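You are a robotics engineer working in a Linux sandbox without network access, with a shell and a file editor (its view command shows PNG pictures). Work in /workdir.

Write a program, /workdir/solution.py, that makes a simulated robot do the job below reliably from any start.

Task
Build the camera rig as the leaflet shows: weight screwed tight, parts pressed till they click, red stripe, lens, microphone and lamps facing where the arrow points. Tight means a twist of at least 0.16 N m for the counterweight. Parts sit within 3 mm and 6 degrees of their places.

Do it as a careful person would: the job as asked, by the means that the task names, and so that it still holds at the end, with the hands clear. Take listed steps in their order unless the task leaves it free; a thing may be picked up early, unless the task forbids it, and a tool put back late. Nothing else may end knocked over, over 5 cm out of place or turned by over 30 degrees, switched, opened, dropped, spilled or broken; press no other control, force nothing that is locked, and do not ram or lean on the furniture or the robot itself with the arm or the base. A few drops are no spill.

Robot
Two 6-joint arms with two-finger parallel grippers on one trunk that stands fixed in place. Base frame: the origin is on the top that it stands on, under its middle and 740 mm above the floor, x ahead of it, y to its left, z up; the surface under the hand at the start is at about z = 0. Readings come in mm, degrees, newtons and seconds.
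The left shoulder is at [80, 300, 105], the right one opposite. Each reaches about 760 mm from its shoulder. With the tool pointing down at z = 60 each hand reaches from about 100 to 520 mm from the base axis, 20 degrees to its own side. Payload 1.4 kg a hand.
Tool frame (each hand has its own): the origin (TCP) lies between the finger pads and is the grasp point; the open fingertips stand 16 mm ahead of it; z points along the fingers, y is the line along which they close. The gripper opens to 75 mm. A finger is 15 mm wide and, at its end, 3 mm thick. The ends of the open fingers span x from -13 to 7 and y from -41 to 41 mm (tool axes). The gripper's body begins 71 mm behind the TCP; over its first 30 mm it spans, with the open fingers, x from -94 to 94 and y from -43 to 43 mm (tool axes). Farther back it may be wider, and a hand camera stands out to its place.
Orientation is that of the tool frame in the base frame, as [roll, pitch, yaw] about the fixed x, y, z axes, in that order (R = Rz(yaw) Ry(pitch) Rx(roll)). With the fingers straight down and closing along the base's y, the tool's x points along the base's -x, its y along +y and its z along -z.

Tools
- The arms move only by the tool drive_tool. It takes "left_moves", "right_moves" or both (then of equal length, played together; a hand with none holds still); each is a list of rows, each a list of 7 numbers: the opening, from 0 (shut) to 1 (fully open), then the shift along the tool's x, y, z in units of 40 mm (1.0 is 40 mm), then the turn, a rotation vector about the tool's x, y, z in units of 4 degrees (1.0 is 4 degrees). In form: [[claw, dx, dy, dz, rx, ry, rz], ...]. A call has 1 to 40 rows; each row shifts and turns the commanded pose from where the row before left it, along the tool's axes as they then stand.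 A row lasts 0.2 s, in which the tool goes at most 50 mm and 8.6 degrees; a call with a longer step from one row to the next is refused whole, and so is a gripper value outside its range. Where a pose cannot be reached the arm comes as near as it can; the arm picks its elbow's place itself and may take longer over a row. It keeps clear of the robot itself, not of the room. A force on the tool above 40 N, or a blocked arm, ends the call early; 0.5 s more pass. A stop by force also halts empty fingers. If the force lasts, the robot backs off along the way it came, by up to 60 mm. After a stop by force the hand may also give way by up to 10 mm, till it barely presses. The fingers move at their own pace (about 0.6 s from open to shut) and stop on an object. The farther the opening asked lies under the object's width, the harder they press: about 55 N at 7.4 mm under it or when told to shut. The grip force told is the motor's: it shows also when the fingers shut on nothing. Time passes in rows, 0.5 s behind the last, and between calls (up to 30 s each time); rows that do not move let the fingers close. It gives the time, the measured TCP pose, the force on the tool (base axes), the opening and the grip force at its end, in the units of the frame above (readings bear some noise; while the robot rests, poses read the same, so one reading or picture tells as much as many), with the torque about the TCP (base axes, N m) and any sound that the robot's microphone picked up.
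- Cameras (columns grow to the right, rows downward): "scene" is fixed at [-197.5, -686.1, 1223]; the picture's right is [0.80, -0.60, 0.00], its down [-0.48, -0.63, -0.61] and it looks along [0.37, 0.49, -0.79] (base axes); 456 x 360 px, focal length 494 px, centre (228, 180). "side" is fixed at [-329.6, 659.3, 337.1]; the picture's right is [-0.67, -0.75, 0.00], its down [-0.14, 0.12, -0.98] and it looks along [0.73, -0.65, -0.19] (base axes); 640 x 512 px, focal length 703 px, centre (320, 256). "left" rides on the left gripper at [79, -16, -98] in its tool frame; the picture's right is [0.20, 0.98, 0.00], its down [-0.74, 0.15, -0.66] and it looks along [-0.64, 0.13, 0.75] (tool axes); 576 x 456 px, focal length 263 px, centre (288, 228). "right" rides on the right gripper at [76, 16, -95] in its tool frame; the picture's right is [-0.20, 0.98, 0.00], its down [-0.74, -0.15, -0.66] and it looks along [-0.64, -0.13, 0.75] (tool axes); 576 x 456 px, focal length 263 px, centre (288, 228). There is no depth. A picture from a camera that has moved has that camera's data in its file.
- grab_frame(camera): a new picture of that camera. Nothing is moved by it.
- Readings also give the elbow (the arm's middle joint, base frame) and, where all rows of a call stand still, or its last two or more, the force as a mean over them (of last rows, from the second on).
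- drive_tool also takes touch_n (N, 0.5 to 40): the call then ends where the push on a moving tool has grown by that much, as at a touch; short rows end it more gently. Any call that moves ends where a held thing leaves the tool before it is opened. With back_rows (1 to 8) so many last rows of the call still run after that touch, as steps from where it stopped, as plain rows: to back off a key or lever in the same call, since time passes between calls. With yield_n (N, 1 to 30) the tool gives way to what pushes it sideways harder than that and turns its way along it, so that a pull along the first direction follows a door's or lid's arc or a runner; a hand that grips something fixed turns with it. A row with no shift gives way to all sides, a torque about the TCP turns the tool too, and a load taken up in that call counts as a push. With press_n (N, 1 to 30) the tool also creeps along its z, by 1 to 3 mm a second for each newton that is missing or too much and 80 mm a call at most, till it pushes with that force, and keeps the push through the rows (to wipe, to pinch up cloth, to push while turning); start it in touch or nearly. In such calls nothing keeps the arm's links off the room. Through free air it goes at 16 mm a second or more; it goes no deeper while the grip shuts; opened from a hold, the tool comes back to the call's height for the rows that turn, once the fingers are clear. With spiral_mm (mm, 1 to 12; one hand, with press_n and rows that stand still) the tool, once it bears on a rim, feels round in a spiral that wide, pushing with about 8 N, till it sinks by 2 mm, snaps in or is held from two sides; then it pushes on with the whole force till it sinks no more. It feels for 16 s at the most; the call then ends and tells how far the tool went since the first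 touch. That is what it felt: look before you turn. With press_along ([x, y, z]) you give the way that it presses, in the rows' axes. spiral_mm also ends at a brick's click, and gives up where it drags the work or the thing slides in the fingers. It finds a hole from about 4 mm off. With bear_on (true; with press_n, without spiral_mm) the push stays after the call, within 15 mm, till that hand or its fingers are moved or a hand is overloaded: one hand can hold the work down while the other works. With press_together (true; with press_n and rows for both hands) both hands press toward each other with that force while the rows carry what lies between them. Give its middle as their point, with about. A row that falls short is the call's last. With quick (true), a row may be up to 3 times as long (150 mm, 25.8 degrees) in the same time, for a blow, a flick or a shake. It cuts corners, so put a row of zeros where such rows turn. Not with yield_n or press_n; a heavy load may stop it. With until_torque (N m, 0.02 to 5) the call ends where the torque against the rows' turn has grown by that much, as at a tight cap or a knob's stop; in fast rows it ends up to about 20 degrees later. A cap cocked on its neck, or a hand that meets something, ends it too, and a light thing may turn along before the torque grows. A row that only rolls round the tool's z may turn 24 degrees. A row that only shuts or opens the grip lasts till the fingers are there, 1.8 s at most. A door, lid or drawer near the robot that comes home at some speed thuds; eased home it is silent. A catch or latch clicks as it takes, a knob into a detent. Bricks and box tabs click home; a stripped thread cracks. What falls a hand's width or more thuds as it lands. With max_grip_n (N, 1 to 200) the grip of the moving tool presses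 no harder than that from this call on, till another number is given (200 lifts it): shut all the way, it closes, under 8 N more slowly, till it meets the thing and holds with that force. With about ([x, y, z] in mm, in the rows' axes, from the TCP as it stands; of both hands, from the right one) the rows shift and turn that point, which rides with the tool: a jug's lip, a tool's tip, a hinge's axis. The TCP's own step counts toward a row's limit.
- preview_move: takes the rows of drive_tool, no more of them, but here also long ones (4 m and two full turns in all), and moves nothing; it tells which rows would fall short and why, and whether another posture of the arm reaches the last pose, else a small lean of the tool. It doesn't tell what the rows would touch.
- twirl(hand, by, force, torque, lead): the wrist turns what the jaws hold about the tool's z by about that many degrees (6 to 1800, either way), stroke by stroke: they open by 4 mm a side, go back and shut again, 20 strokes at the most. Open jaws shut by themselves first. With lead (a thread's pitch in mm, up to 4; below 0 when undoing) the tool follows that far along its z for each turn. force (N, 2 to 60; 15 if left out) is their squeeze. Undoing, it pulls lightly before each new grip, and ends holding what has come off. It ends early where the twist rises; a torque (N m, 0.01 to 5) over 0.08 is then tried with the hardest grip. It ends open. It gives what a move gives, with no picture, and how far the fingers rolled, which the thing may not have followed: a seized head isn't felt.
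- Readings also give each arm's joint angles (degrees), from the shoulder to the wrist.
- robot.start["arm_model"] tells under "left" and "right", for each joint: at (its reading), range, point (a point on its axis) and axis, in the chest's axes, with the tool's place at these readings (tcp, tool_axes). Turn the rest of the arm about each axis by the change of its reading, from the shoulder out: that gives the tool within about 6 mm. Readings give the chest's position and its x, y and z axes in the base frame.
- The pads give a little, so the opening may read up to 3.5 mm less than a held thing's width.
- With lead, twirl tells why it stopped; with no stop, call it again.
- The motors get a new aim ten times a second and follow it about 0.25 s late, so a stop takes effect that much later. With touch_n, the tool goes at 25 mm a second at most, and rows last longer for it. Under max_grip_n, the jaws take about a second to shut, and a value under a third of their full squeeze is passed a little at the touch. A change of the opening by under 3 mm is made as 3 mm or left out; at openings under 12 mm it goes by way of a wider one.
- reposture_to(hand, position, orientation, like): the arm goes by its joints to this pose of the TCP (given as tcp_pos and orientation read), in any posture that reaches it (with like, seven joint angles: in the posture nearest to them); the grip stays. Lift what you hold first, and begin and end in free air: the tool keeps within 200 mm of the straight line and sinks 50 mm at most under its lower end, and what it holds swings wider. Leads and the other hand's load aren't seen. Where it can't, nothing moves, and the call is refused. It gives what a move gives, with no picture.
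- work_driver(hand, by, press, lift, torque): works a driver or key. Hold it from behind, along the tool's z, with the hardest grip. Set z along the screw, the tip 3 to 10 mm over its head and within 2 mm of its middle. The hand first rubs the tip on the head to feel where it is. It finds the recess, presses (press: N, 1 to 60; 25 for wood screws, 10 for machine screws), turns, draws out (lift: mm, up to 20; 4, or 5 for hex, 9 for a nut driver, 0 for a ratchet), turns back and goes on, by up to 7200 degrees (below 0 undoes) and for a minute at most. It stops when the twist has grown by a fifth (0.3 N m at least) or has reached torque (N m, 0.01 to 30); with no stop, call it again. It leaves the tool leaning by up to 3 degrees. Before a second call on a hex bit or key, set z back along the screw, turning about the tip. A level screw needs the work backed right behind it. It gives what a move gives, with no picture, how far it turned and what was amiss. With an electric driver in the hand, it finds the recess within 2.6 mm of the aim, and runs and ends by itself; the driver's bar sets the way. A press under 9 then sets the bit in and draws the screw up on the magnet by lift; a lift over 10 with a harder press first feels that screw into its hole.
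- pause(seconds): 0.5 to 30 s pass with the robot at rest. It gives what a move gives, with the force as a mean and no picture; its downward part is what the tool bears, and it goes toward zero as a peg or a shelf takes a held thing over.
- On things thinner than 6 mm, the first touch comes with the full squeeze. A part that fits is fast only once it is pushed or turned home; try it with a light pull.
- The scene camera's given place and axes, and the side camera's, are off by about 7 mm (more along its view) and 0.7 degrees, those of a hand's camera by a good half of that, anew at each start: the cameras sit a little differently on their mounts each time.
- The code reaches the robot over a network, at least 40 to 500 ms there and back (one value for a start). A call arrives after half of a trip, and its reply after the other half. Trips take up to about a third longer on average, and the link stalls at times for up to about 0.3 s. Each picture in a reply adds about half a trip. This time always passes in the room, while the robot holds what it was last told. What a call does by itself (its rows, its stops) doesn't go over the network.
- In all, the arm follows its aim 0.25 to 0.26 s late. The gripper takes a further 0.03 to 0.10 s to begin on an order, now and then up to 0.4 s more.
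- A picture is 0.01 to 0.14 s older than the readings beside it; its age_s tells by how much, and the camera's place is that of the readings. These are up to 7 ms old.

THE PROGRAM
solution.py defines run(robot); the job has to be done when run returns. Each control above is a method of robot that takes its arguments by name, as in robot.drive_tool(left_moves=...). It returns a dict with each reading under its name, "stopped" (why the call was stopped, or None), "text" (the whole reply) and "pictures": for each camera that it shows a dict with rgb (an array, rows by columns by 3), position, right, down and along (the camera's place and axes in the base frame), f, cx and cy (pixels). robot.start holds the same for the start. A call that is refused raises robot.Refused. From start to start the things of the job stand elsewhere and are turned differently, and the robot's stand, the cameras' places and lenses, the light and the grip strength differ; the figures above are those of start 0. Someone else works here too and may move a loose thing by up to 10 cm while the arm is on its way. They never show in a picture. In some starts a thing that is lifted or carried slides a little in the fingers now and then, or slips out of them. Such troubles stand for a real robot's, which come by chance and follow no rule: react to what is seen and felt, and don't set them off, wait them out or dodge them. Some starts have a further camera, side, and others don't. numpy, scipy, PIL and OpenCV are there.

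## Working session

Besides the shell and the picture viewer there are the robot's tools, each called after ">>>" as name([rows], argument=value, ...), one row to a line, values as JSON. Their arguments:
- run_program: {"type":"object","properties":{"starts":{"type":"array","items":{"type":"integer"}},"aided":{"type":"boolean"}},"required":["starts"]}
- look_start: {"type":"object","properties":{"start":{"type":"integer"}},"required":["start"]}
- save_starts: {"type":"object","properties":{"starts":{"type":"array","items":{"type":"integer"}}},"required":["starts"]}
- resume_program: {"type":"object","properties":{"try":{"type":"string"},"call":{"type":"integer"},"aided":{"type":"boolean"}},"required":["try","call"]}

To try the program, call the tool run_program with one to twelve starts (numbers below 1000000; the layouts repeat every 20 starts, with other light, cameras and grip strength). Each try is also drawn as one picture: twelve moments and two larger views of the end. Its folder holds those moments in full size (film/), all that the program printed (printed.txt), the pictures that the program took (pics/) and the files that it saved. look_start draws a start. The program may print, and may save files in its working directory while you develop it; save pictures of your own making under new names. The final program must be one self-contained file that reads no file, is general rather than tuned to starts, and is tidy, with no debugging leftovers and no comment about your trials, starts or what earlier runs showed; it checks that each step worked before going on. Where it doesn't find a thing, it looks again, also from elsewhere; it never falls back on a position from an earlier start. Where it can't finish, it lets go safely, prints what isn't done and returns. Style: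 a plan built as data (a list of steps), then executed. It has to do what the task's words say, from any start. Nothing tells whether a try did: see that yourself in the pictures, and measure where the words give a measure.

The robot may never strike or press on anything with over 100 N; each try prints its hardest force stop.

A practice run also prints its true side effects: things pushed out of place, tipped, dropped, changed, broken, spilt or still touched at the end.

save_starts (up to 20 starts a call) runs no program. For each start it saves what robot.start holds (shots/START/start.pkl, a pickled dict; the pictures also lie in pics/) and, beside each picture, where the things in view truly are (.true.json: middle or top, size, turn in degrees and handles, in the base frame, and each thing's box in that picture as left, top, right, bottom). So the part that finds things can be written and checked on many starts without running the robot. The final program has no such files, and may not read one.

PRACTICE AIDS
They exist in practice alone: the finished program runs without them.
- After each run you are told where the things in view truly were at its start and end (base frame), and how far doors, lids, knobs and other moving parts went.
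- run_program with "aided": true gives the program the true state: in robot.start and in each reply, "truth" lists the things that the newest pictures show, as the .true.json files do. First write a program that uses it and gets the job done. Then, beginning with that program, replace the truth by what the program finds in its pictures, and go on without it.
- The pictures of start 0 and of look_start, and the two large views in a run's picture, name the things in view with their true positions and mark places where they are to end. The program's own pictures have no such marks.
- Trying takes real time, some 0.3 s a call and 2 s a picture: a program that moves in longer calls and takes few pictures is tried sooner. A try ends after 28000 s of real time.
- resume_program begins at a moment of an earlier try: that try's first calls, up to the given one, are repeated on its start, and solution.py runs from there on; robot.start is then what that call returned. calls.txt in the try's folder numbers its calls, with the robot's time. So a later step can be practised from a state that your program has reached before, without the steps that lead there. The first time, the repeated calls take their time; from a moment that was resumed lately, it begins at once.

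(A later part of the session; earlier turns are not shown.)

View /workdir/v/a.png

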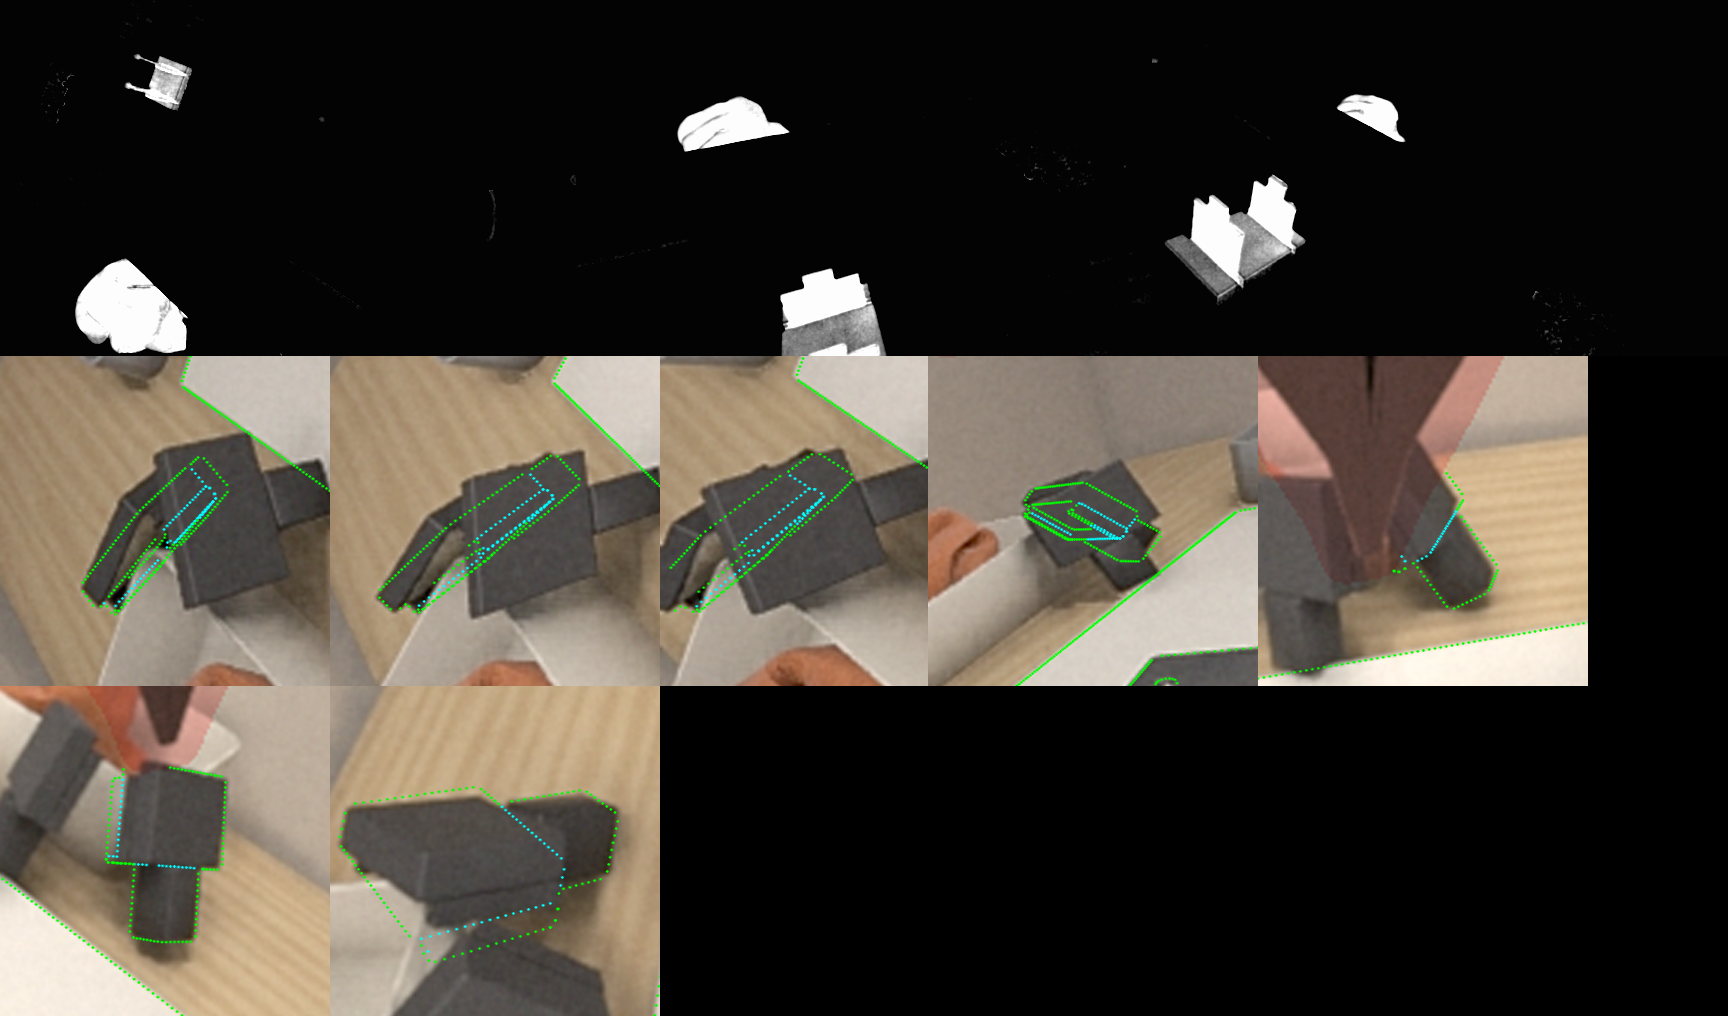

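```bash
cd /workdir && ls && wc -l src/*.py && cat build.sh && cat src/d_vision.py
```

```text
ba.py
build.sh
build0.sh
cal.py
crop.py
devlib.py
dims.py
e1.py
e2.py
e3.py
e4.py
e5.py
e6.py
e7.py
e8.py
ed.py
fake.py
kin.py
lib0.py
lib1.py
load.py
mont.py
o1.txt
o2.txt
pics
rec.py
rp.py
runs
shots
solution.py
src
src_v1
src_v2
start0
t1.py
t10.py
t11.py
t12.py
t13.py
t14.py
t15.py
t16.py
t17.py
t18.py
t19.py
t2.py
t20.py
t21.py
t22.py
t23.py
t24.py
t25.py
t26.py
t27.py
t3.py
t4.py
t5.py
t6.py
t7.py
t8.py
t9.py
tr.sh
truthworld.py
v
vtools.py
x1.py
x2.py
x3.py
x4.py
x5.py
x6.py
   133 src/a_geometry.py
   170 src/b_shapes.py
   131 src/c_parts.py
   188 src/d_vision.py
   217 src/e_arm.py
   220 src/f_world.py
   264 src/g_search.py
   155 src/h_planning.py
   134 src/i_motion.py
   196 src/j_eyes.py
   170 src/k_legs.py
   439 src/l_job.py
  2417 total
cat src/*.py devlib.py rec.py $@ > solution.py


# ---------------------------------------------------------------- edges in pictures


def ramp(value, zero, one):
    """Runs from -1 through 0 at zero to +1 at one."""
    return np.clip((value - zero) / (one - zero), -1, 1)


def likeness(image):
    """For each stuff and pixel, from -25 (unlike) up: how much the pixel speaks for that stuff."""
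    pixels = image[::4, ::4].reshape(-1, 3)
    pale = pixels[pixels[:, 2] >= np.percentile(pixels[:, 2], 88)]
    r, g, b = np.moveaxis(image / np.median(pale, 0).astype(np.float32), 2, 0)
    high, low = np.maximum(np.maximum(r, g), b), np.minimum(np.minimum(r, g), b)
    hue = (high - low) / (high + 0.1)
    grey = ramp(hue, 0.24, 0.16)
    dark = np.minimum(ramp(high, 0.47, 0.32), np.maximum(grey, ramp(high, 0.25, 0.15)))
    red = np.minimum(ramp((r - g) / (r + 0.1), 0.18, 0.33), ramp((g - b) / (r + 0.1), 0.16, 0.1))
    orange = np.minimum(ramp((r - b) / (r + 0.1), 0.4, 0.47), ramp((g - b) / (r + 0.1), 0.08, 0.14))
    white = np.minimum(ramp(high, 0.62, 0.75), ramp(hue, 0.17, 0.11))
    maps = {'white': white, 'black': dark, 'mirror': 0.3 * dark, 'red': 4 * cv2.dilate(np.maximum(red, -0.3), np.ones((3, 3))),
            'blue': ramp((b - r) / (b + 0.1), 0.15, 0.3), 'orange': orange, 'brown': orange,
            'foam': np.minimum(ramp(high, 0.62, 0.52), grey), 'panel': -0.15 - 0.45 * dark,
            'steel': 0.4 * grey - 0.2 * dark - 0.2, 'plastic': ramp(hue, 0.22, 0.15),
            'cloth': np.where((r > g) & (g > b), ramp(hue, 0.44, 0.52), ramp(hue, 0.14, 0.24)), 'print': np.where(high > 0.62, white, 0.3 * grey - 0.3)}
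    return np.array([25 * maps.get(name, 0 * r) for name in STUFF]).astype(np.int8)


class View:
    """A picture with the estimated pose of its camera."""

    def __init__(self, picture):
        self.rgb = np.asarray(picture['rgb'], np.uint8)
        self.image = cv2.GaussianBlur(self.rgb.astype(np.float32), (0, 0), 0.7)
        self.f = float(picture['f'])
        self.centre = np.array([picture['cx'], picture['cy']]) - 0.5
        axes = np.array([picture['right'], picture['down'], picture['along']], float).T
        self.T = pose(picture['position'], Rotation.from_matrix(axes).as_matrix())
        self.blind = np.zeros(self.rgb.shape[:2], bool)
        self.likeness = likeness(self.image)
        self.arm = self.reading = self.opening = self.robot = None

    def hide(self, pieces, balls, margin):
        """Marks as blind what convex pieces and balls cover, both given in the camera's frame."""
        h, w = self.blind.shape
        rays = unit(self.rays(np.mgrid[1.5:w:4, 1.5:h:4].T))
        along = rays @ balls[:, :3].T
        covered = (along > 0) & ((balls[:, :3] ** 2).sum(1) - along ** 2 < (balls[:, 3] + 6) ** 2)
        mask = cv2.resize(covered.any(2).astype(np.uint8), (w, h), interpolation=cv2.INTER_NEAREST)
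        for piece in pieces:
            cv2.fillConvexPoly(mask, cv2.convexHull(self.project(piece).round().astype(np.int32)), 1)
        self.blind = cv2.dilate(mask, cv2.getStructuringElement(cv2.MORPH_ELLIPSE, (2 * margin + 1,) * 2)) > 0

    def project(self, points):
        """Pixels of points given in the camera's frame."""
        return points[..., :2] / np.maximum(points[..., 2:], 1e-3) * self.f + self.centre

    def rays(self, pixels):
        return np.concatenate([(pixels - self.centre) / self.f, np.ones_like(pixels[..., :1])], -1)

    def sees(self, pixels, margin=3):
        h, w = self.blind.shape
        x, y = pixels[..., 0], pixels[..., 1]
        inside = (x > margin) & (x < w - 1 - margin) & (y > margin) & (y < h - 1 - margin)
        return inside & ~self.blind[np.clip(y, 0, h - 1).astype(int), np.clip(x, 0, w - 1).astype(int)]

    def sample(self, pixels, image=None):
        grid = pixels.astype(np.float32).reshape(len(pixels), -1, 2)
        values = cv2.remap(self.image if image is None else image, grid, None, cv2.INTER_LINEAR,
                           borderMode=cv2.BORDER_REPLICATE)
        return values.reshape(*pixels.shape[:-1], -1)


def cast(rays, scene, skip=None):
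    """Depth and stuff first met by each ray; scene lists (shape, pose in the camera's frame).

    skip is (index in scene, solid for each ray): the solid that this ray passes through."""
    depth, stuff = np.full(len(rays), np.inf), np.zeros(len(rays), int)
    directions = unit(rays)
    for k, (shape, T) in enumerate(scene):
        middle = apply(T, shape.middle)
        along = directions @ middle
        near = np.flatnonzero((middle @ middle - along ** 2 < shape.radius ** 2) & (along > -shape.radius))
        if not len(near):
            continue
        t = shape.entries(inv(T)[:3, 3], rays[near] @ T[:3, :3])
        if skip and skip[0] == k:
            own = np.flatnonzero(skip[1][near] >= 0)
            t[own, skip[1][near][own]] = np.inf
        first, t = t.argmin(1), t.min(1)
        closer = t < depth[near]
        depth[near[closer]], stuff[near[closer]] = t[closer], shape.stuff[first[closer]]
    return depth, stuff


class Outline:
    """The edge points of one shape that a view should show, with the stuff on both sides."""

    def __init__(self, view, scene, k, creases=False, most=400):
        shape, T = scene[k]
        sight = shape.points - inv(T)[:3, 3]
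        left, right = (shape.left * sight).sum(1) < 0, (shape.right * sight).sum(1) < 0
        rim = left != right
        index = np.flatnonzero(rim | (creases & left & right & shape.sharp))
        pixels = view.project(apply(T, shape.points[index]))
        index = index[view.sees(pixels) & (apply(T, shape.points[index])[:, 2] > 20)]
        stride = int(np.ceil(max(len(index), 1) / most))
        index = index[::stride]
        rim, outward = rim[index], unit(shape.left[index] + shape.right[index])
        across = unit(cross(shape.tangents[index], sight[index]))
        across *= np.where((across * outward).sum(1) < 0, -1, 1)[:, None]
        points = shape.points[index] + shape.rounding[index, None] * np.where(rim[:, None], across, outward)
        seen = apply(T, points)
        pixels = view.project(seen)
        normals = unit((across @ T[:3, :3].T)[:, :2])
        length = np.linalg.norm(view.project(seen + shape.tangents[index] @ T[:3, :3].T) - pixels, axis=1)
        n, own = len(index), shape.owner[index]
        rays = view.rays(np.concatenate([pixels, pixels - 1.2 * normals, pixels + 1.5 * normals]))
        depth, stuff = cast(rays, scene, (k, np.r_[own, np.full(n, -1), np.where(rim, own, -1)]))
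        depth, stuff = depth.reshape(3, n) - seen[:, 2], stuff.reshape(3, n)
        keep = (depth[0] > -0.7) & (depth[2] > -5) & view.sees(pixels)
        keep &= (stuff[1] == shape.stuff[own]) | (depth[1] > 5)
        self.index, self.points, self.pixels = index[keep], points[keep], pixels[keep]
        self.normals, self.inner, self.outer = normals[keep], shape.stuff[own][keep], stuff[2][keep]
        self.weight = np.minimum(length * shape.length[index] * stride / 3, 1.5)[keep]
        self.contrast = PALETTE[self.outer] - PALETTE[self.inner]
        self.faint = np.linalg.norm(self.contrast, axis=1) < 30
        self.weight *= np.where(self.faint, 0.25, 1)

    def match(self, view, reach):
        """Finds the likely edges within reach (pixels) along each point's normal."""
        steps = np.arange(-reach - 2, reach + 2.01, 0.5)
        line = self.pixels[:, None] + steps[None, :, None] * self.normals[:, None]
        along = self.normals[:, None, ::-1] * [1, -1]
        colours = sum(view.sample(line + s * along) for s in (-1, 0, 1)) / 3
        slope = colours[:, 2:] - colours[:, :-2]
        size = np.maximum(np.linalg.norm(self.contrast, axis=1), 30)[:, None]
        rise = (slope * self.contrast[:, None]).sum(2) / size
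        either = self.faint | (self.inner == STUFF['steel']) | (self.outer == STUFF['steel'])
        rise = np.where(self.faint[:, None], np.abs(slope.sum(2)) / 1.7, rise)
        full = np.where(either, 0.08, 0.13)[:, None] * size + 4
        tint = self.contrast - self.contrast.mean(1, keepdims=True)
        tinted = np.linalg.norm(tint, axis=1) > 0.6 * np.maximum(size[:, 0], 70)
        rise[tinted], full[tinted] = (slope * unit(tint)[:, None]).sum(2)[tinted], 7
        before, peak, after = rise[:, :-2], rise[:, 1:-1], rise[:, 2:]
        crest = (peak > before) & (peak >= after) & (peak > 0.25 * full + 1) & view.sees(line[:, 2:-2], 1)
        quality = np.where(crest, np.minimum(peak / full, 1) * (0.4 + 0.6 * peak / (rise.max(1)[:, None] + 1e-3)), 0)
        place = steps[2:-2] + 0.25 * (before - after) / np.minimum(before - 2 * peak + after, -1e-6)
        best = np.argsort(-quality, 1)[:, :4]
        self.quality = np.take_along_axis(quality, best, 1)
        self.offsets = np.where(self.quality > 0, np.take_along_axis(place, best, 1), 0)

    def slopes(self, view, T):
        """How far each point moves along its normal (pixels) for a step of the shape at pose T."""
        seen = apply(T, self.points)
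        z = seen[:, 2:]
        pull = np.c_[self.normals, -(self.normals * seen[:, :2] / z).sum(1)] * view.f / z @ T[:3, :3]
        return np.c_[pull, cross(self.points, pull)]

    def doubt(self, view, T, cov):
        """The outline's standard deviation in pixels, given that of the pose."""
        J = self.slopes(view, T)
        return float(np.sqrt(np.average(((J @ cov) * J).sum(1), weights=self.weight)))

    def residuals(self, view, T, blur):
        """Each point's distance from its edge (pixels), and how far that edge is believed."""
        moved = ((view.project(apply(T, self.points)) - self.pixels) * self.normals).sum(1)
        errors = self.offsets - moved[:, None]
        belief = self.quality / (1 + (errors / blur) ** 2 / 3) ** 3
        total = belief.sum(1)
        return (belief * errors).sum(1) / (total + 1e-9), np.minimum(total, 1)

    def evidence(self, view, T, blur, radius):
        """Information matrix and pull on the pose. However many edges, they only tell so much."""
        residual, belief = self.residuals(view, T, blur)
        J, weight = self.slopes(view, T), self.weight * belief / blur ** 2
        H, g = J.T @ (J * weight[:, None]), J.T @ (weight * residual)
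        floor = 0.3 * (blur / 0.7) ** 1.5 * max(1, norm(T[:3, 3]) / 300)
        damping = np.linalg.inv(np.eye(6) + H * np.repeat([floor, floor / radius], 3) ** 2)
        return damping @ H, damping @ g

    def support(self, view, T):
        """The length of outline that should show clearly, and the share of it that does."""
        weight = self.weight * np.where(self.faint, 0.1, 1)
        belief = self.residuals(view, T, 1.6)[1]
        return float(weight.sum()), float(weight @ np.minimum(2 * belief, 1) / weight.sum())
```

```bash
cd /workdir && cat src/g_search.py src/f_world.py
```

```text
# ---------------------------------------------------------------- finding things


class Silhouettes:
    """Scores poses of a part by how well the colours in some views agree with it."""

    def __init__(self, views, cameras, known):
        """cameras are the views' poses. known lists (part, pose) of things that hide or explain pixels."""
        self.views, self.cameras, self.depths, self.unexplained = views, cameras, [], []
        for view, camera in zip(views, cameras):
            h, w = view.blind.shape
            scene = [(part.shape, inv(camera) @ T) for part, T in known]
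            depth, stuff = cast(view.rays(np.mgrid[2.5:w:6, 2.5:h:6].T.reshape(-1, 2)), scene)
            depth += np.where(np.isin(stuff, (STUFF['print'], STUFF['cloth'])), -15, 8)
            depth = cv2.resize(np.float32(depth).reshape(-(-h // 6), -1), (w, h), interpolation=cv2.INTER_NEAREST)
            depth[view.blind] = depth[[0, -1]] = depth[:, [0, -1]] = -np.inf
            mask = np.zeros((h, w), np.uint8)
            for shape, T in (entry for entry, (part, _) in zip(scene, known) if part.exact):
                points = apply(T, shape.rims)
                ahead = points[:, 2] > 15
                pixels = np.clip(view.project(points), -4000, 4000).round().astype(np.int32)
                for k in np.unique(shape.owner[ahead]):
                    cv2.fillConvexPoly(mask, cv2.convexHull(pixels[ahead & (shape.owner == k)]), 1)
            self.depths.append(depth)
            self.unexplained.append(cv2.dilate(mask, np.ones((3, 3), np.uint8)) == 0)

    def lookup(self, k, points, stuff, perfect=False):
        """The likeness of points, given in the frame of view k's camera, to their stuff."""
        view = self.views[k]
        h, w = view.blind.shape
        scale = np.float32(view.f) / np.maximum(points[..., 2], np.float32(0.01))
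        x = np.clip(points[..., 0] * scale + np.float32(view.centre[0] + 0.5), 0, w - 1).astype(np.int32)
        y = np.clip(points[..., 1] * scale + np.float32(view.centre[1] + 0.5), 0, h - 1).astype(np.int32)
        pixel = y * w + x
        value = np.int8(25) if perfect else view.likeness.take(stuff * h * w + pixel)
        return value * ((points[..., 2] < self.depths[k].take(pixel)) & ((value < 0) | self.unexplained[k].take(pixel)))

    def score(self, part, poses, perfect=False):
        """The area that agrees, less what disagrees or spills into the halo; if perfect, all the area in view."""
        skin, total = part.skin, np.zeros(len(poses))
        for k, camera in enumerate(self.cameras):
            T = (inv(camera) @ poses).astype(np.float32)
            middle = T[:, :3, :3] @ part.shape.middle + T[:, :3, 3]
            radius, view = part.shape.radius, self.views[k]
            near = np.flatnonzero((np.abs(middle[:, :2]) - radius < (middle[:, 2:] + radius) * view.centre / view.f).all(1))
            T, middle = T[near], middle[near]
            facing = (-(middle[:, None] @ T[:, :3, :3])[:, 0] @ DIRECTIONS.T).argmax(1)
            turn, shift = T[:, :3, :3].transpose(0, 2, 1), T[:, None, :3, 3]
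            areas = skin.areas[facing]
            gain = (self.lookup(k, skin.points.astype(np.float32) @ turn + shift, skin.stuff, perfect) * areas).sum(1)
            if not perfect:
                gain -= areas.sum(1) * np.maximum(self.lookup(k, skin.halos[facing] @ turn + shift, skin.main), 0).mean(1)
            closeness = (400 / np.maximum(np.linalg.norm(middle, axis=1), 80)) ** 1.5
            total[near] += closeness * gain / 25
        return total

    def around(self, part, T, cov):
        """The best pose near T, drawn with the covariance of a step from it."""
        chance = np.random.default_rng(0)
        values, vectors = np.linalg.eigh(cov)
        root = vectors * np.sqrt(np.maximum(values, 0))
        mean, width = np.zeros(6), 1.5 * np.eye(6)
        for _ in range(9):
            draws = mean + chance.normal(size=(400, 6)) @ width
            steps = draws @ root.T
            scores = self.score(part, T @ stepped(steps))
            scores -= 0.004 * np.abs(scores).max() * (draws ** 2).sum(1)
            best = draws[np.argsort(-scores)[:40]]
            mean, width = best.mean(0), np.linalg.cholesky(1.3 * np.cov(best.T) + 1e-4 * np.eye(6)).T
        return nudged(T, root @ mean)

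    def spots(self, stuff, heights, count, unlikely):
        """Places above the table at which the views agree best with a stuff."""
        grid = np.mgrid[110:690:8, -720:720:8].astype(np.float32).transpose(1, 2, 0)
        votes = np.full(grid.shape[:2], -np.inf)
        for height in heights:
            points = np.concatenate([grid, np.full_like(grid[..., :1], height)], -1)
            layer = sum(self.lookup(k, apply(inv(camera), points), stuff).astype(float)
                        for k, camera in enumerate(self.cameras))
            votes = np.maximum(votes, ndimage.uniform_filter(layer, 2))
        votes[np.hypot(grid[..., 0] - 60, 1.3 * np.maximum(np.abs(grid[..., 1]) - 300, 0)) > 640] = 0
        votes[unlikely(points)] *= 0.1
        spots = []
        while len(spots) < count and votes.max() > 5:
            spots.append(grid[np.unravel_index(votes.argmax(), votes.shape)])
            votes[np.linalg.norm(grid - spots[-1], axis=2) < 22] = 0
        return spots


def stepped(steps):
    """The poses that these steps lead to."""
    T = np.tile(np.eye(4), (len(steps), 1, 1))
    T[:, :3, :3], T[:, :3, 3] = Rotation.from_rotvec(steps[:, 3:]).as_matrix(), steps[:, :3]
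    return T


SIDES_DOWN = [np.eye(3), rot(EX, 90), rot(EX, -90), rot(EY, 90), rot(EY, -90), rot(EX, 180)]


class Finder:
    """Looks for one body in views whose cameras are placed, given the other bodies."""

    def __init__(self, world, views, body):
        self.views, self.body, self.part = views, body, body.part
        self.loose, self.searched = len(self.part.grasps) > 0, []
        self.others = [other for other in world.known() if other is not body]
        self.floors = [other for other in self.others if other.name in ('board', 'foot') and self.part.exact]
        self.floors *= body.name not in ('board', 'foot')
        known = [(b.part, b.place()) for b in self.others if b.name != 'board' or not self.part.exact]
        self.silhouettes = Silhouettes(views, [view.T for view in views], known)

    def rested(self, poses):
        """The poses, raised or lowered until the part lies on the table, the board or the foot."""
        points = carried(poses, self.part.balls)[..., :3]
        floor = np.full(points.shape[:2], BOARD_TOP if self.body.name == 'foot' else 0.0)
        for other in self.floors:
            _, _, high, rounding = other.part.boxes[0]
            over = (np.abs(apply(inv(other.place()), points)[..., :2]) < high[:2]).all(2)
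            floor[over] = np.maximum(floor[over], other.place()[2, 3] + high[2] + rounding)
        poses = poses.copy()
        poses[:, 2, 3] += (floor - points[..., 2]).max(1)
        return poses

    def candidates(self, count):
        """Distinct poses that explain the pictures' colours best."""
        part, chance = self.part, np.random.default_rng(0)
        middle, loose = part.shape.middle, self.loose
        spots = self.silhouettes.spots(part.skin.main, np.linspace(6, BOARD_TOP + 0.8 * part.shape.high[2], 4), 50 if loose else 80,
                                       self.unlikely)
        if not spots:
            return []
        yaws = [rot(EZ, yaw) for yaw in range(0, 360, 20)]
        turns = np.array([yaw @ R for R in SIDES_DOWN[:6 if loose else 1] for yaw in yaws])
        poses = np.tile(np.eye(4), (len(spots) * len(turns), 1, 1))
        poses[:, :3, :3] = np.tile(turns, (len(spots), 1, 1))
        poses[:, :3, 3] = np.repeat(np.pad(spots, ((0, 0), (0, 1))), len(turns), 0) - poses[:, :3, :3] @ middle
        poses = self.rested(poses)
        scores = self.rate(poses)
        for scale, keep in zip(np.geomspace(1, 0.1, 12), np.geomspace(70, 3 * count, 12).astype(int)):
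            chosen = self.distinct(poses, scores, keep)
            poses, scores = poses[chosen], scores[chosen]
            parents = np.repeat(poses, 900 // keep, 0)
            n, mm = len(parents), 8 + 0.1 * part.shape.radius
            steps = scale * chance.normal(size=(n, 6)) * spread((mm, mm, 0), (16, 16, 14))
            steps[:, 3:5] *= loose * (chance.random((n, 1)) < 0.4)
            steps[:, 3:] *= chance.random((n, 1)) < 0.7
            about, moves = parents[:, :3] @ np.r_[middle, 1], stepped(steps)
            moves[:, :3, 3] += about - (moves[:, :3, :3] @ about[:, :, None])[:, :, 0]
            children = self.rested(moves @ parents)
            poses, scores = np.r_[poses, children], np.r_[scores, self.rate(children)]
        return poses[self.distinct(poses, scores, count, 2)]

    def rate(self, poses):
        """The colour score: a little less for poses that lean or lie, much less inside a tub or the leaflet."""
        scores = self.silhouettes.score(self.part, poses)
        lean = np.arccos(np.minimum(np.abs(poses[:, 2, :3]).max(1), 1))
        doubt = 0.12 * np.minimum(lean, 0.3) + 0.02 * (poses[:, 2, 2] < 0.7)
        return scores - np.abs(scores) * (doubt + 0.8 * self.unlikely(poses[:, :3] @ np.r_[self.part.shape.middle, 1]))

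    def unlikely(self, points):
        """Whether points lie in a tub or the leaflet, or where the search has already failed."""
        inside = np.zeros(points.shape[:-1], bool)
        for other in (other for other in self.others if not other.part.exact):
            xy = apply(inv(other.place()), points)[..., :2]
            inside |= ((xy > other.shape.low[:2] + 6) & (xy < other.shape.high[:2] - 6)).all(-1)
        for spot in self.searched:
            inside |= np.linalg.norm((points - spot)[..., :2], axis=-1) < 60
        return inside

    def distinct(self, poses, scores, count, apartness=1):
        """Indices of the best poses, leaving out those close to a better one."""
        shape, chosen, free = self.part.shape, [], scores.copy()
        probes = np.c_[shape.middle + 0.5 * shape.radius * np.r_[np.eye(3), -np.eye(3)], np.ones(6)].T
        marks = (poses @ probes)[:, :3]
        while len(chosen) < count and np.isfinite(free.max()):
            chosen.append(free.argmax())
            near = np.flatnonzero(np.linalg.norm(marks.mean(2) - marks[chosen[-1]].mean(1), axis=1) < shape.radius)
            like = (poses[chosen[-1]] @ self.part.symmetries @ probes)[:, None, :3]
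            apart = np.linalg.norm(marks[near] - like, axis=2).max(2).min(0)
            free[near[apart < apartness * min(0.25 * shape.radius, 20)]] = -np.inf
        return chosen

    def polish(self, T, cov):
        """Fits the pose to the edges in the views. Returns it with its outline's length and the share found."""
        shape, start = self.part.shape, T
        sizes = [view.sees(view.project(apply(inv(view.T) @ T, self.part.skin.points))).mean()
                 / norm(view.T[:3, 3] - apply(T, shape.middle)) for view in self.views]
        views = [self.views[k] for k in np.argsort(sizes)[::-1][:6] if sizes[k] > 0]
        scenes = [[(b.shape, inv(view.T) @ b.place()) for b in self.others] for view in views]
        prior, outlines = np.linalg.inv(cov), []
        for blur in (3, 1.8, 1.1, 0.8):
            outlines = [(view, Outline(view, [(shape, inv(view.T) @ T), *scene], 0, most=200))
                        for view, scene in zip(views, scenes)]
            outlines = [(view, outline) for view, outline in outlines if outline.weight.sum() > 1]
            for view, outline in outlines:
                outline.match(view, int(1.5 + 2.6 * blur))
            for _ in range(4):
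                terms = [outline.evidence(view, inv(view.T) @ T, blur, shape.radius) for view, outline in outlines]
                T = nudged(T, np.linalg.solve(prior + sum(H for H, _ in terms),
                                              prior @ difference(T, start) + sum(g for _, g in terms)))
        shown = np.array([outline.support(view, inv(view.T) @ T) for view, outline in outlines] + [(1e-3, 0)])
        return T, shown[:, 0].sum(), np.average(shown[:, 1], weights=shown[:, 0])

    def agreement(self, T):
        """From -1 to 1: how well the colours agree with a pose."""
        score, most = [self.silhouettes.score(self.part, T[None], perfect)[0] for perfect in (False, True)]
        return score / (most + 0.1 * self.part.skin.areas.sum(1).mean())

    def denies(self, T):
        """Whether the views would show the body at this pose, and do not."""
        score, most = [self.silhouettes.score(self.part, T[None], perfect)[0] for perfect in (False, True)]
        return most > 0.2 * self.part.skin.areas.sum(1).mean() and score < 0.1 * most

    def near(self, T, cov):
        """The pose that suits the views best, of T and of those that it may have moved to."""
        guesses = [T] + [self.silhouettes.around(self.part, T, scale ** 2 * cov) for scale in (0.4, 1)]
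        fits = [self.polish(guess, 0.1 * cov) for guess in guesses]
        merits = [(length * share + 5) / (length + 15) + 0.3 * self.agreement(found) for found, length, share in fits]
        return fits[np.argmax(np.add(merits, (0.06, 0, 0)))][0]

    def fit_on_floor(self, T, cov):
        """Polishes a pose, but does not let it sink into what it lies on."""
        fit = self.polish(T, cov)
        T = self.rested(fit[0][None])[0]
        if T[2, 3] > fit[0][2, 3] + 2:
            return self.polish(T, freedom(T, pose(apply(T, self.part.shape.middle)), spread((4, 4, 0.01), (0.3, 0.3, 4))))
        return fit

    def merit(self, T, length, share):
        fitting = length > 12 and share > 0.6 and self.agreement(T) > 0.15
        return self.rate(T[None])[0] * share ** 2 if fitting else 0

    def best(self, candidates):
        """The best of the candidates and of their like turned round, and whether it stands flat; or None."""
        if not self.part.exact:
            return next(((T, True) for T in candidates[:1] if self.agreement(T) > 0.4 and not self.unlikely(apply(T, self.part.shape.middle))), None)
        upright = np.diag(spread((8, 8, 0.01), (0.01, 0.01, 5)) ** 2)
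        cov = np.diag(spread(8, 8) ** 2) if self.loose else upright
        fits = [self.fit_on_floor(T, cov) for T in candidates]
        if fits and len(self.part.symmetries) == 1:
            T = max(fits, key=lambda fit: self.merit(*fit))[0]
            fits.append(self.fit_on_floor(T @ turned(pose(), rot(EZ, 180), self.part.shape.middle), cov))
        fit = max(fits, key=lambda fit: self.merit(*fit), default=None)
        if fit is None or self.merit(*fit) <= 0:
            return None
        T = fit[0]
        if self.loose and angle_between(T[:3, 2], EZ) < 12:
            level = turned(T, turn_between(T[:3, 2], EZ), apply(T, self.part.shape.middle))
            flat = self.polish(self.rested(level[None])[0], upright)
            if flat[2] > fit[2] - 0.1 and self.merit(*flat) > 0.6 * self.merit(*fit):
                return flat[0], True
        return T, not self.loose

    def search(self, guesses):
        """The best of the guesses and of the candidates, going on elsewhere while none fits; or None."""
        for _ in range(3):
            candidates = list(self.candidates(5))
            found = self.best([*guesses, *candidates])
            if found or not candidates:
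                return found
            guesses, self.searched = (), self.searched + [apply(T, self.part.shape.middle) for T in candidates[:2]]
        return None


# ---------------------------------------------------------------- where everything is


class Body:
    """One thing. Its pose T is given in its parent's frame: the base, a hand or another body."""

    def __init__(self, name, part):
        self.name, self.part = name, part
        self.T = self.parent = self.slots = None

    @property
    def shape(self):
        return self.part.shape

    @property
    def found(self):
        return self.T is not None and (self.parent.found if isinstance(self.parent, Body) else True)

    @property
    def held(self):
        return isinstance(self.parent, Arm)

    def correct(self, step):
        if self.T is not None:
            self.T = nudged(self.T, step)

    def place(self):
        return self.T if self.parent is None else self.parent.place() @ self.T

    def middle(self):
        return apply(self.place(), self.shape.middle)

    def jacobian(self, size):
        J = np.zeros((6, size)) if self.parent is None else adjoint(inv(self.T)) @ self.parent.jacobian(size)
        J[:, self.slots] += np.eye(6)
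        return J


class World:
    """A joint estimate (a Kalman filter) of the arms' errors and the bodies' poses."""

    def __init__(self, robot):
        self.robot, self.heard = robot, ''
        self.members, self.bodies, self.doubted, self.cov = [], [], {}, np.zeros((0, 0))
        self.arms = [self.add(Arm(name, robot.start), Arm.SPREAD) for name in ('left', 'right')]
        for arm in self.arms:
            J = arm.jacobian(len(self.cov))[:3]
            self.cov = self.posterior(J.T @ J / 3.0 ** 2)

    def add(self, member, deviations):
        size = len(self.cov)
        member.slots = np.arange(size, size + len(deviations))
        self.cov = np.pad(self.cov, (0, len(deviations)))
        self.cov[member.slots, member.slots] = np.square(deviations)
        self.members.append(member)
        return member

    def new_body(self, name, part):
        self.bodies.append(self.add(Body(name, part), np.zeros(6)))
        return self.bodies[-1]

    def known(self):
        return [body for body in self.bodies if body.found]

    def doubt(self, body):
        """Marks a body as one to be searched for, with where it was last thought to be."""
        self.doubted[body] = body.place() if body.found else None

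    def clicked(self):
        return 'snap' in self.heard or 'click' in self.heard

    def other(self, arm):
        return self.arms[1 - self.arms.index(arm)]

    def held_by(self, arm):
        return next((body for body in self.known() if body.parent is arm), None)

    def solids(self, body):
        """The solids of a body and of all that is on it, in its frame."""
        riders = [other for other in self.bodies if other.parent is body]
        return body.shape.solids + [solid.moved(rider.T) for rider in riders for solid in self.solids(rider)]

    def put(self, body, T, deviations, parent=None):
        """Sets a body's pose afresh; the deviations are along and about its parent's axes."""
        body.T, body.parent = T, parent
        self.cov[body.slots], self.cov[:, body.slots] = 0, 0
        self.loosen(body, deviations)

    def rename(self, body, like):
        """Describes a symmetric body by a like pose."""
        A = adjoint(inv(like))
        body.T = body.T @ like
        self.cov[body.slots] = A @ self.cov[body.slots]
        self.cov[:, body.slots] = self.cov[:, body.slots] @ A.T

    def loosen(self, body, deviations):
        """Allows for a body having moved; in a hand it turns about the pads."""
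        frame = pose() if body.held else pose(body.T[:3, 3])
        self.cov[np.ix_(body.slots, body.slots)] += freedom(body.T, frame, deviations)

    def unsettle(self, arm, deviations):
        """Allows for an arm being bent by more than the model tells."""
        rest = arm.slots[Arm.REST]
        self.cov[rest, rest] += np.square(deviations)

    def posterior(self, information):
        cov = np.linalg.solve(np.eye(len(self.cov)) + self.cov @ information, self.cov)
        return (cov + cov.T) / 2

    def read(self, reply):
        self.heard += str(reply.get('heard', ''))
        for arm in self.arms:
            self.stand(arm, tool_reading(reply, arm.name))
            arm.opening = reply[f'{arm.name}_opening']

    def stand(self, arm, reading):
        """Takes the arm to stand at this reading. Its leftover error fades as it moves."""
        distance, angle = gap(arm.reading, reading)
        keep, rest = np.exp(-distance / 250 - angle / 40 - 0.003), arm.slots[Arm.REST]
        arm.reading = reading
        arm.errors[Arm.REST] *= keep
        self.cov[rest] *= keep
        self.cov[:, rest] *= keep
        self.cov[rest, rest] += (1 - keep ** 2) * Arm.REST_SPREAD ** 2

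    def snap(self, arm):
        """A new view from a hand's camera."""
        reply = self.robot.grab_frame(camera=arm.name)
        self.heard += str(reply.get('heard', ''))
        view = View(reply['pictures'][arm.name])
        self.stand(arm, view.T @ inv(arm.given_mount))
        view.arm, view.reading, view.opening = arm, arm.reading, arm.opening
        view.robot = np.concatenate([arm.link_balls(arm.joints())[:-3]] + [a.balls() for a in self.arms if a is not arm])
        self.mount_camera(view)
        return view

    def mount_camera(self, view):
        """Places a view's camera as now estimated, and blinds it where the robot shows."""
        arm = view.arm
        view.T = arm.place(view.reading) @ arm.mount
        doubt = np.sqrt(self.cov.diagonal()[arm.slots[Arm.MOUNT]][:3].max())
        view.hide([apply(inv(arm.mount), piece) for piece in finger_outlines(view.opening)],
                  carried(inv(view.T), view.robot), int(3 + 3 * doubt))

    def links(self, arm, bodies):
        """Each body's pose in the arm's camera, and its step for a step of each unknown."""
        size, back = len(self.cov), inv(arm.place() @ arm.mount)
        camera = adjoint(inv(arm.mount)) @ arm.jacobian(size)
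        camera[:, arm.slots[Arm.MOUNT]] += np.eye(6)
        seen = [back @ body.place() for body in bodies]
        return seen, [body.jacobian(size) - adjoint(inv(T)) @ camera for body, T in zip(bodies, seen)]

    def shift(self, step):
        for member in self.members:
            member.correct(step[member.slots])

    def hints(self, view, bodies):
        """Searches by colour for bodies whose outline is too uncertain to be matched at once.

        Returns a step of the unknowns that fits what it found, and the information to start from."""
        size, known = len(self.cov), self.known()
        information, pull = np.zeros((size, size)), np.zeros(size)
        seen, links = self.links(view.arm, known)
        scene = [(body.shape, T) for body, T in zip(known, seen)]
        for body in bodies:
            k, cov = known.index(body), self.posterior(information)
            outline, doubt = Outline(view, scene, k), links[k] @ cov @ links[k].T
            if outline.weight.sum() > 10 and outline.doubt(view, seen[k], doubt) > 3:
                others = [(b.part, T) for b, T in zip(known, seen) if b is not body and b.name != 'board']
                expected = nudged(seen[k], links[k] @ cov @ pull)
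                found = Silhouettes([view], [np.eye(4)], others).around(body.part, expected, doubt)
                weight = np.diag(spread(2.5, np.degrees(2.5 / body.shape.radius)) ** -2)
                information += links[k].T @ weight @ links[k]
                pull += links[k].T @ weight @ difference(seen[k], found)
        return self.posterior(information) @ pull, information

    def fit(self, view, doubtful=(), ignored=()):
        """Updates the estimate by the edges in a view, unless they disagree with it.

        Returns for each body how much of its outline should show, and what share of that does."""
        arm, bodies, size = view.arm, self.known(), len(self.cov)
        self.stand(arm, view.reading)
        moved, information = self.hints(view, doubtful)
        self.shift(moved)
        shown, fitting = {}, {body: body not in ignored for body in bodies}
        for stage, least_blur in enumerate((1.6, 1.2, 0.9, 0.7, 0.7)):
            seen, links = self.links(arm, bodies)
            scene = [(body.shape, T) for body, T in zip(bodies, seen)]
            cov, outlines, blurs = self.posterior(information), {}, {}
            for k, body in enumerate(bodies):
                outline = Outline(view, scene, k) if body.part.exact and body not in ignored else None
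                if outline and outline.weight.sum() > 2:
                    doubt = outline.doubt(view, seen[k], links[k] @ cov @ links[k].T)
                    blurs[k] = np.clip(1.5 * doubt, least_blur, 6 / (1 + stage))
                    outline.match(view, int(1.5 + 2.6 * blurs[k]))
                    outlines[k] = outline
            for _ in range(3):
                information, pull = np.zeros((size, size)), np.zeros(size)
                for k, outline in outlines.items():
                    if fitting[bodies[k]]:
                        H, g = outline.evidence(view, seen[k], blurs[k], bodies[k].shape.radius)
                        information += links[k].T @ H @ links[k]
                        pull += links[k].T @ g
                step = self.posterior(information) @ (pull + information @ moved) - moved
                self.shift(step)
                moved += step
                seen = [nudged(T, link @ step) for T, link in zip(seen, links)]
            shown = {bodies[k]: outline.support(view, seen[k]) for k, outline in outlines.items()}
            if stage >= 2:
                fitting.update({body: share > 0.5 for body, (_, share) in shown.items()})
            if stage >= 3 and max(blurs.values(), default=0) < 0.8:
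                break
        if sum(length * (share - 0.6) for length, share in shown.values()) > 0:
            self.cov = self.posterior(information)
        else:
            self.shift(-moved)
        view.T = arm.place() @ arm.mount
        return shown
```

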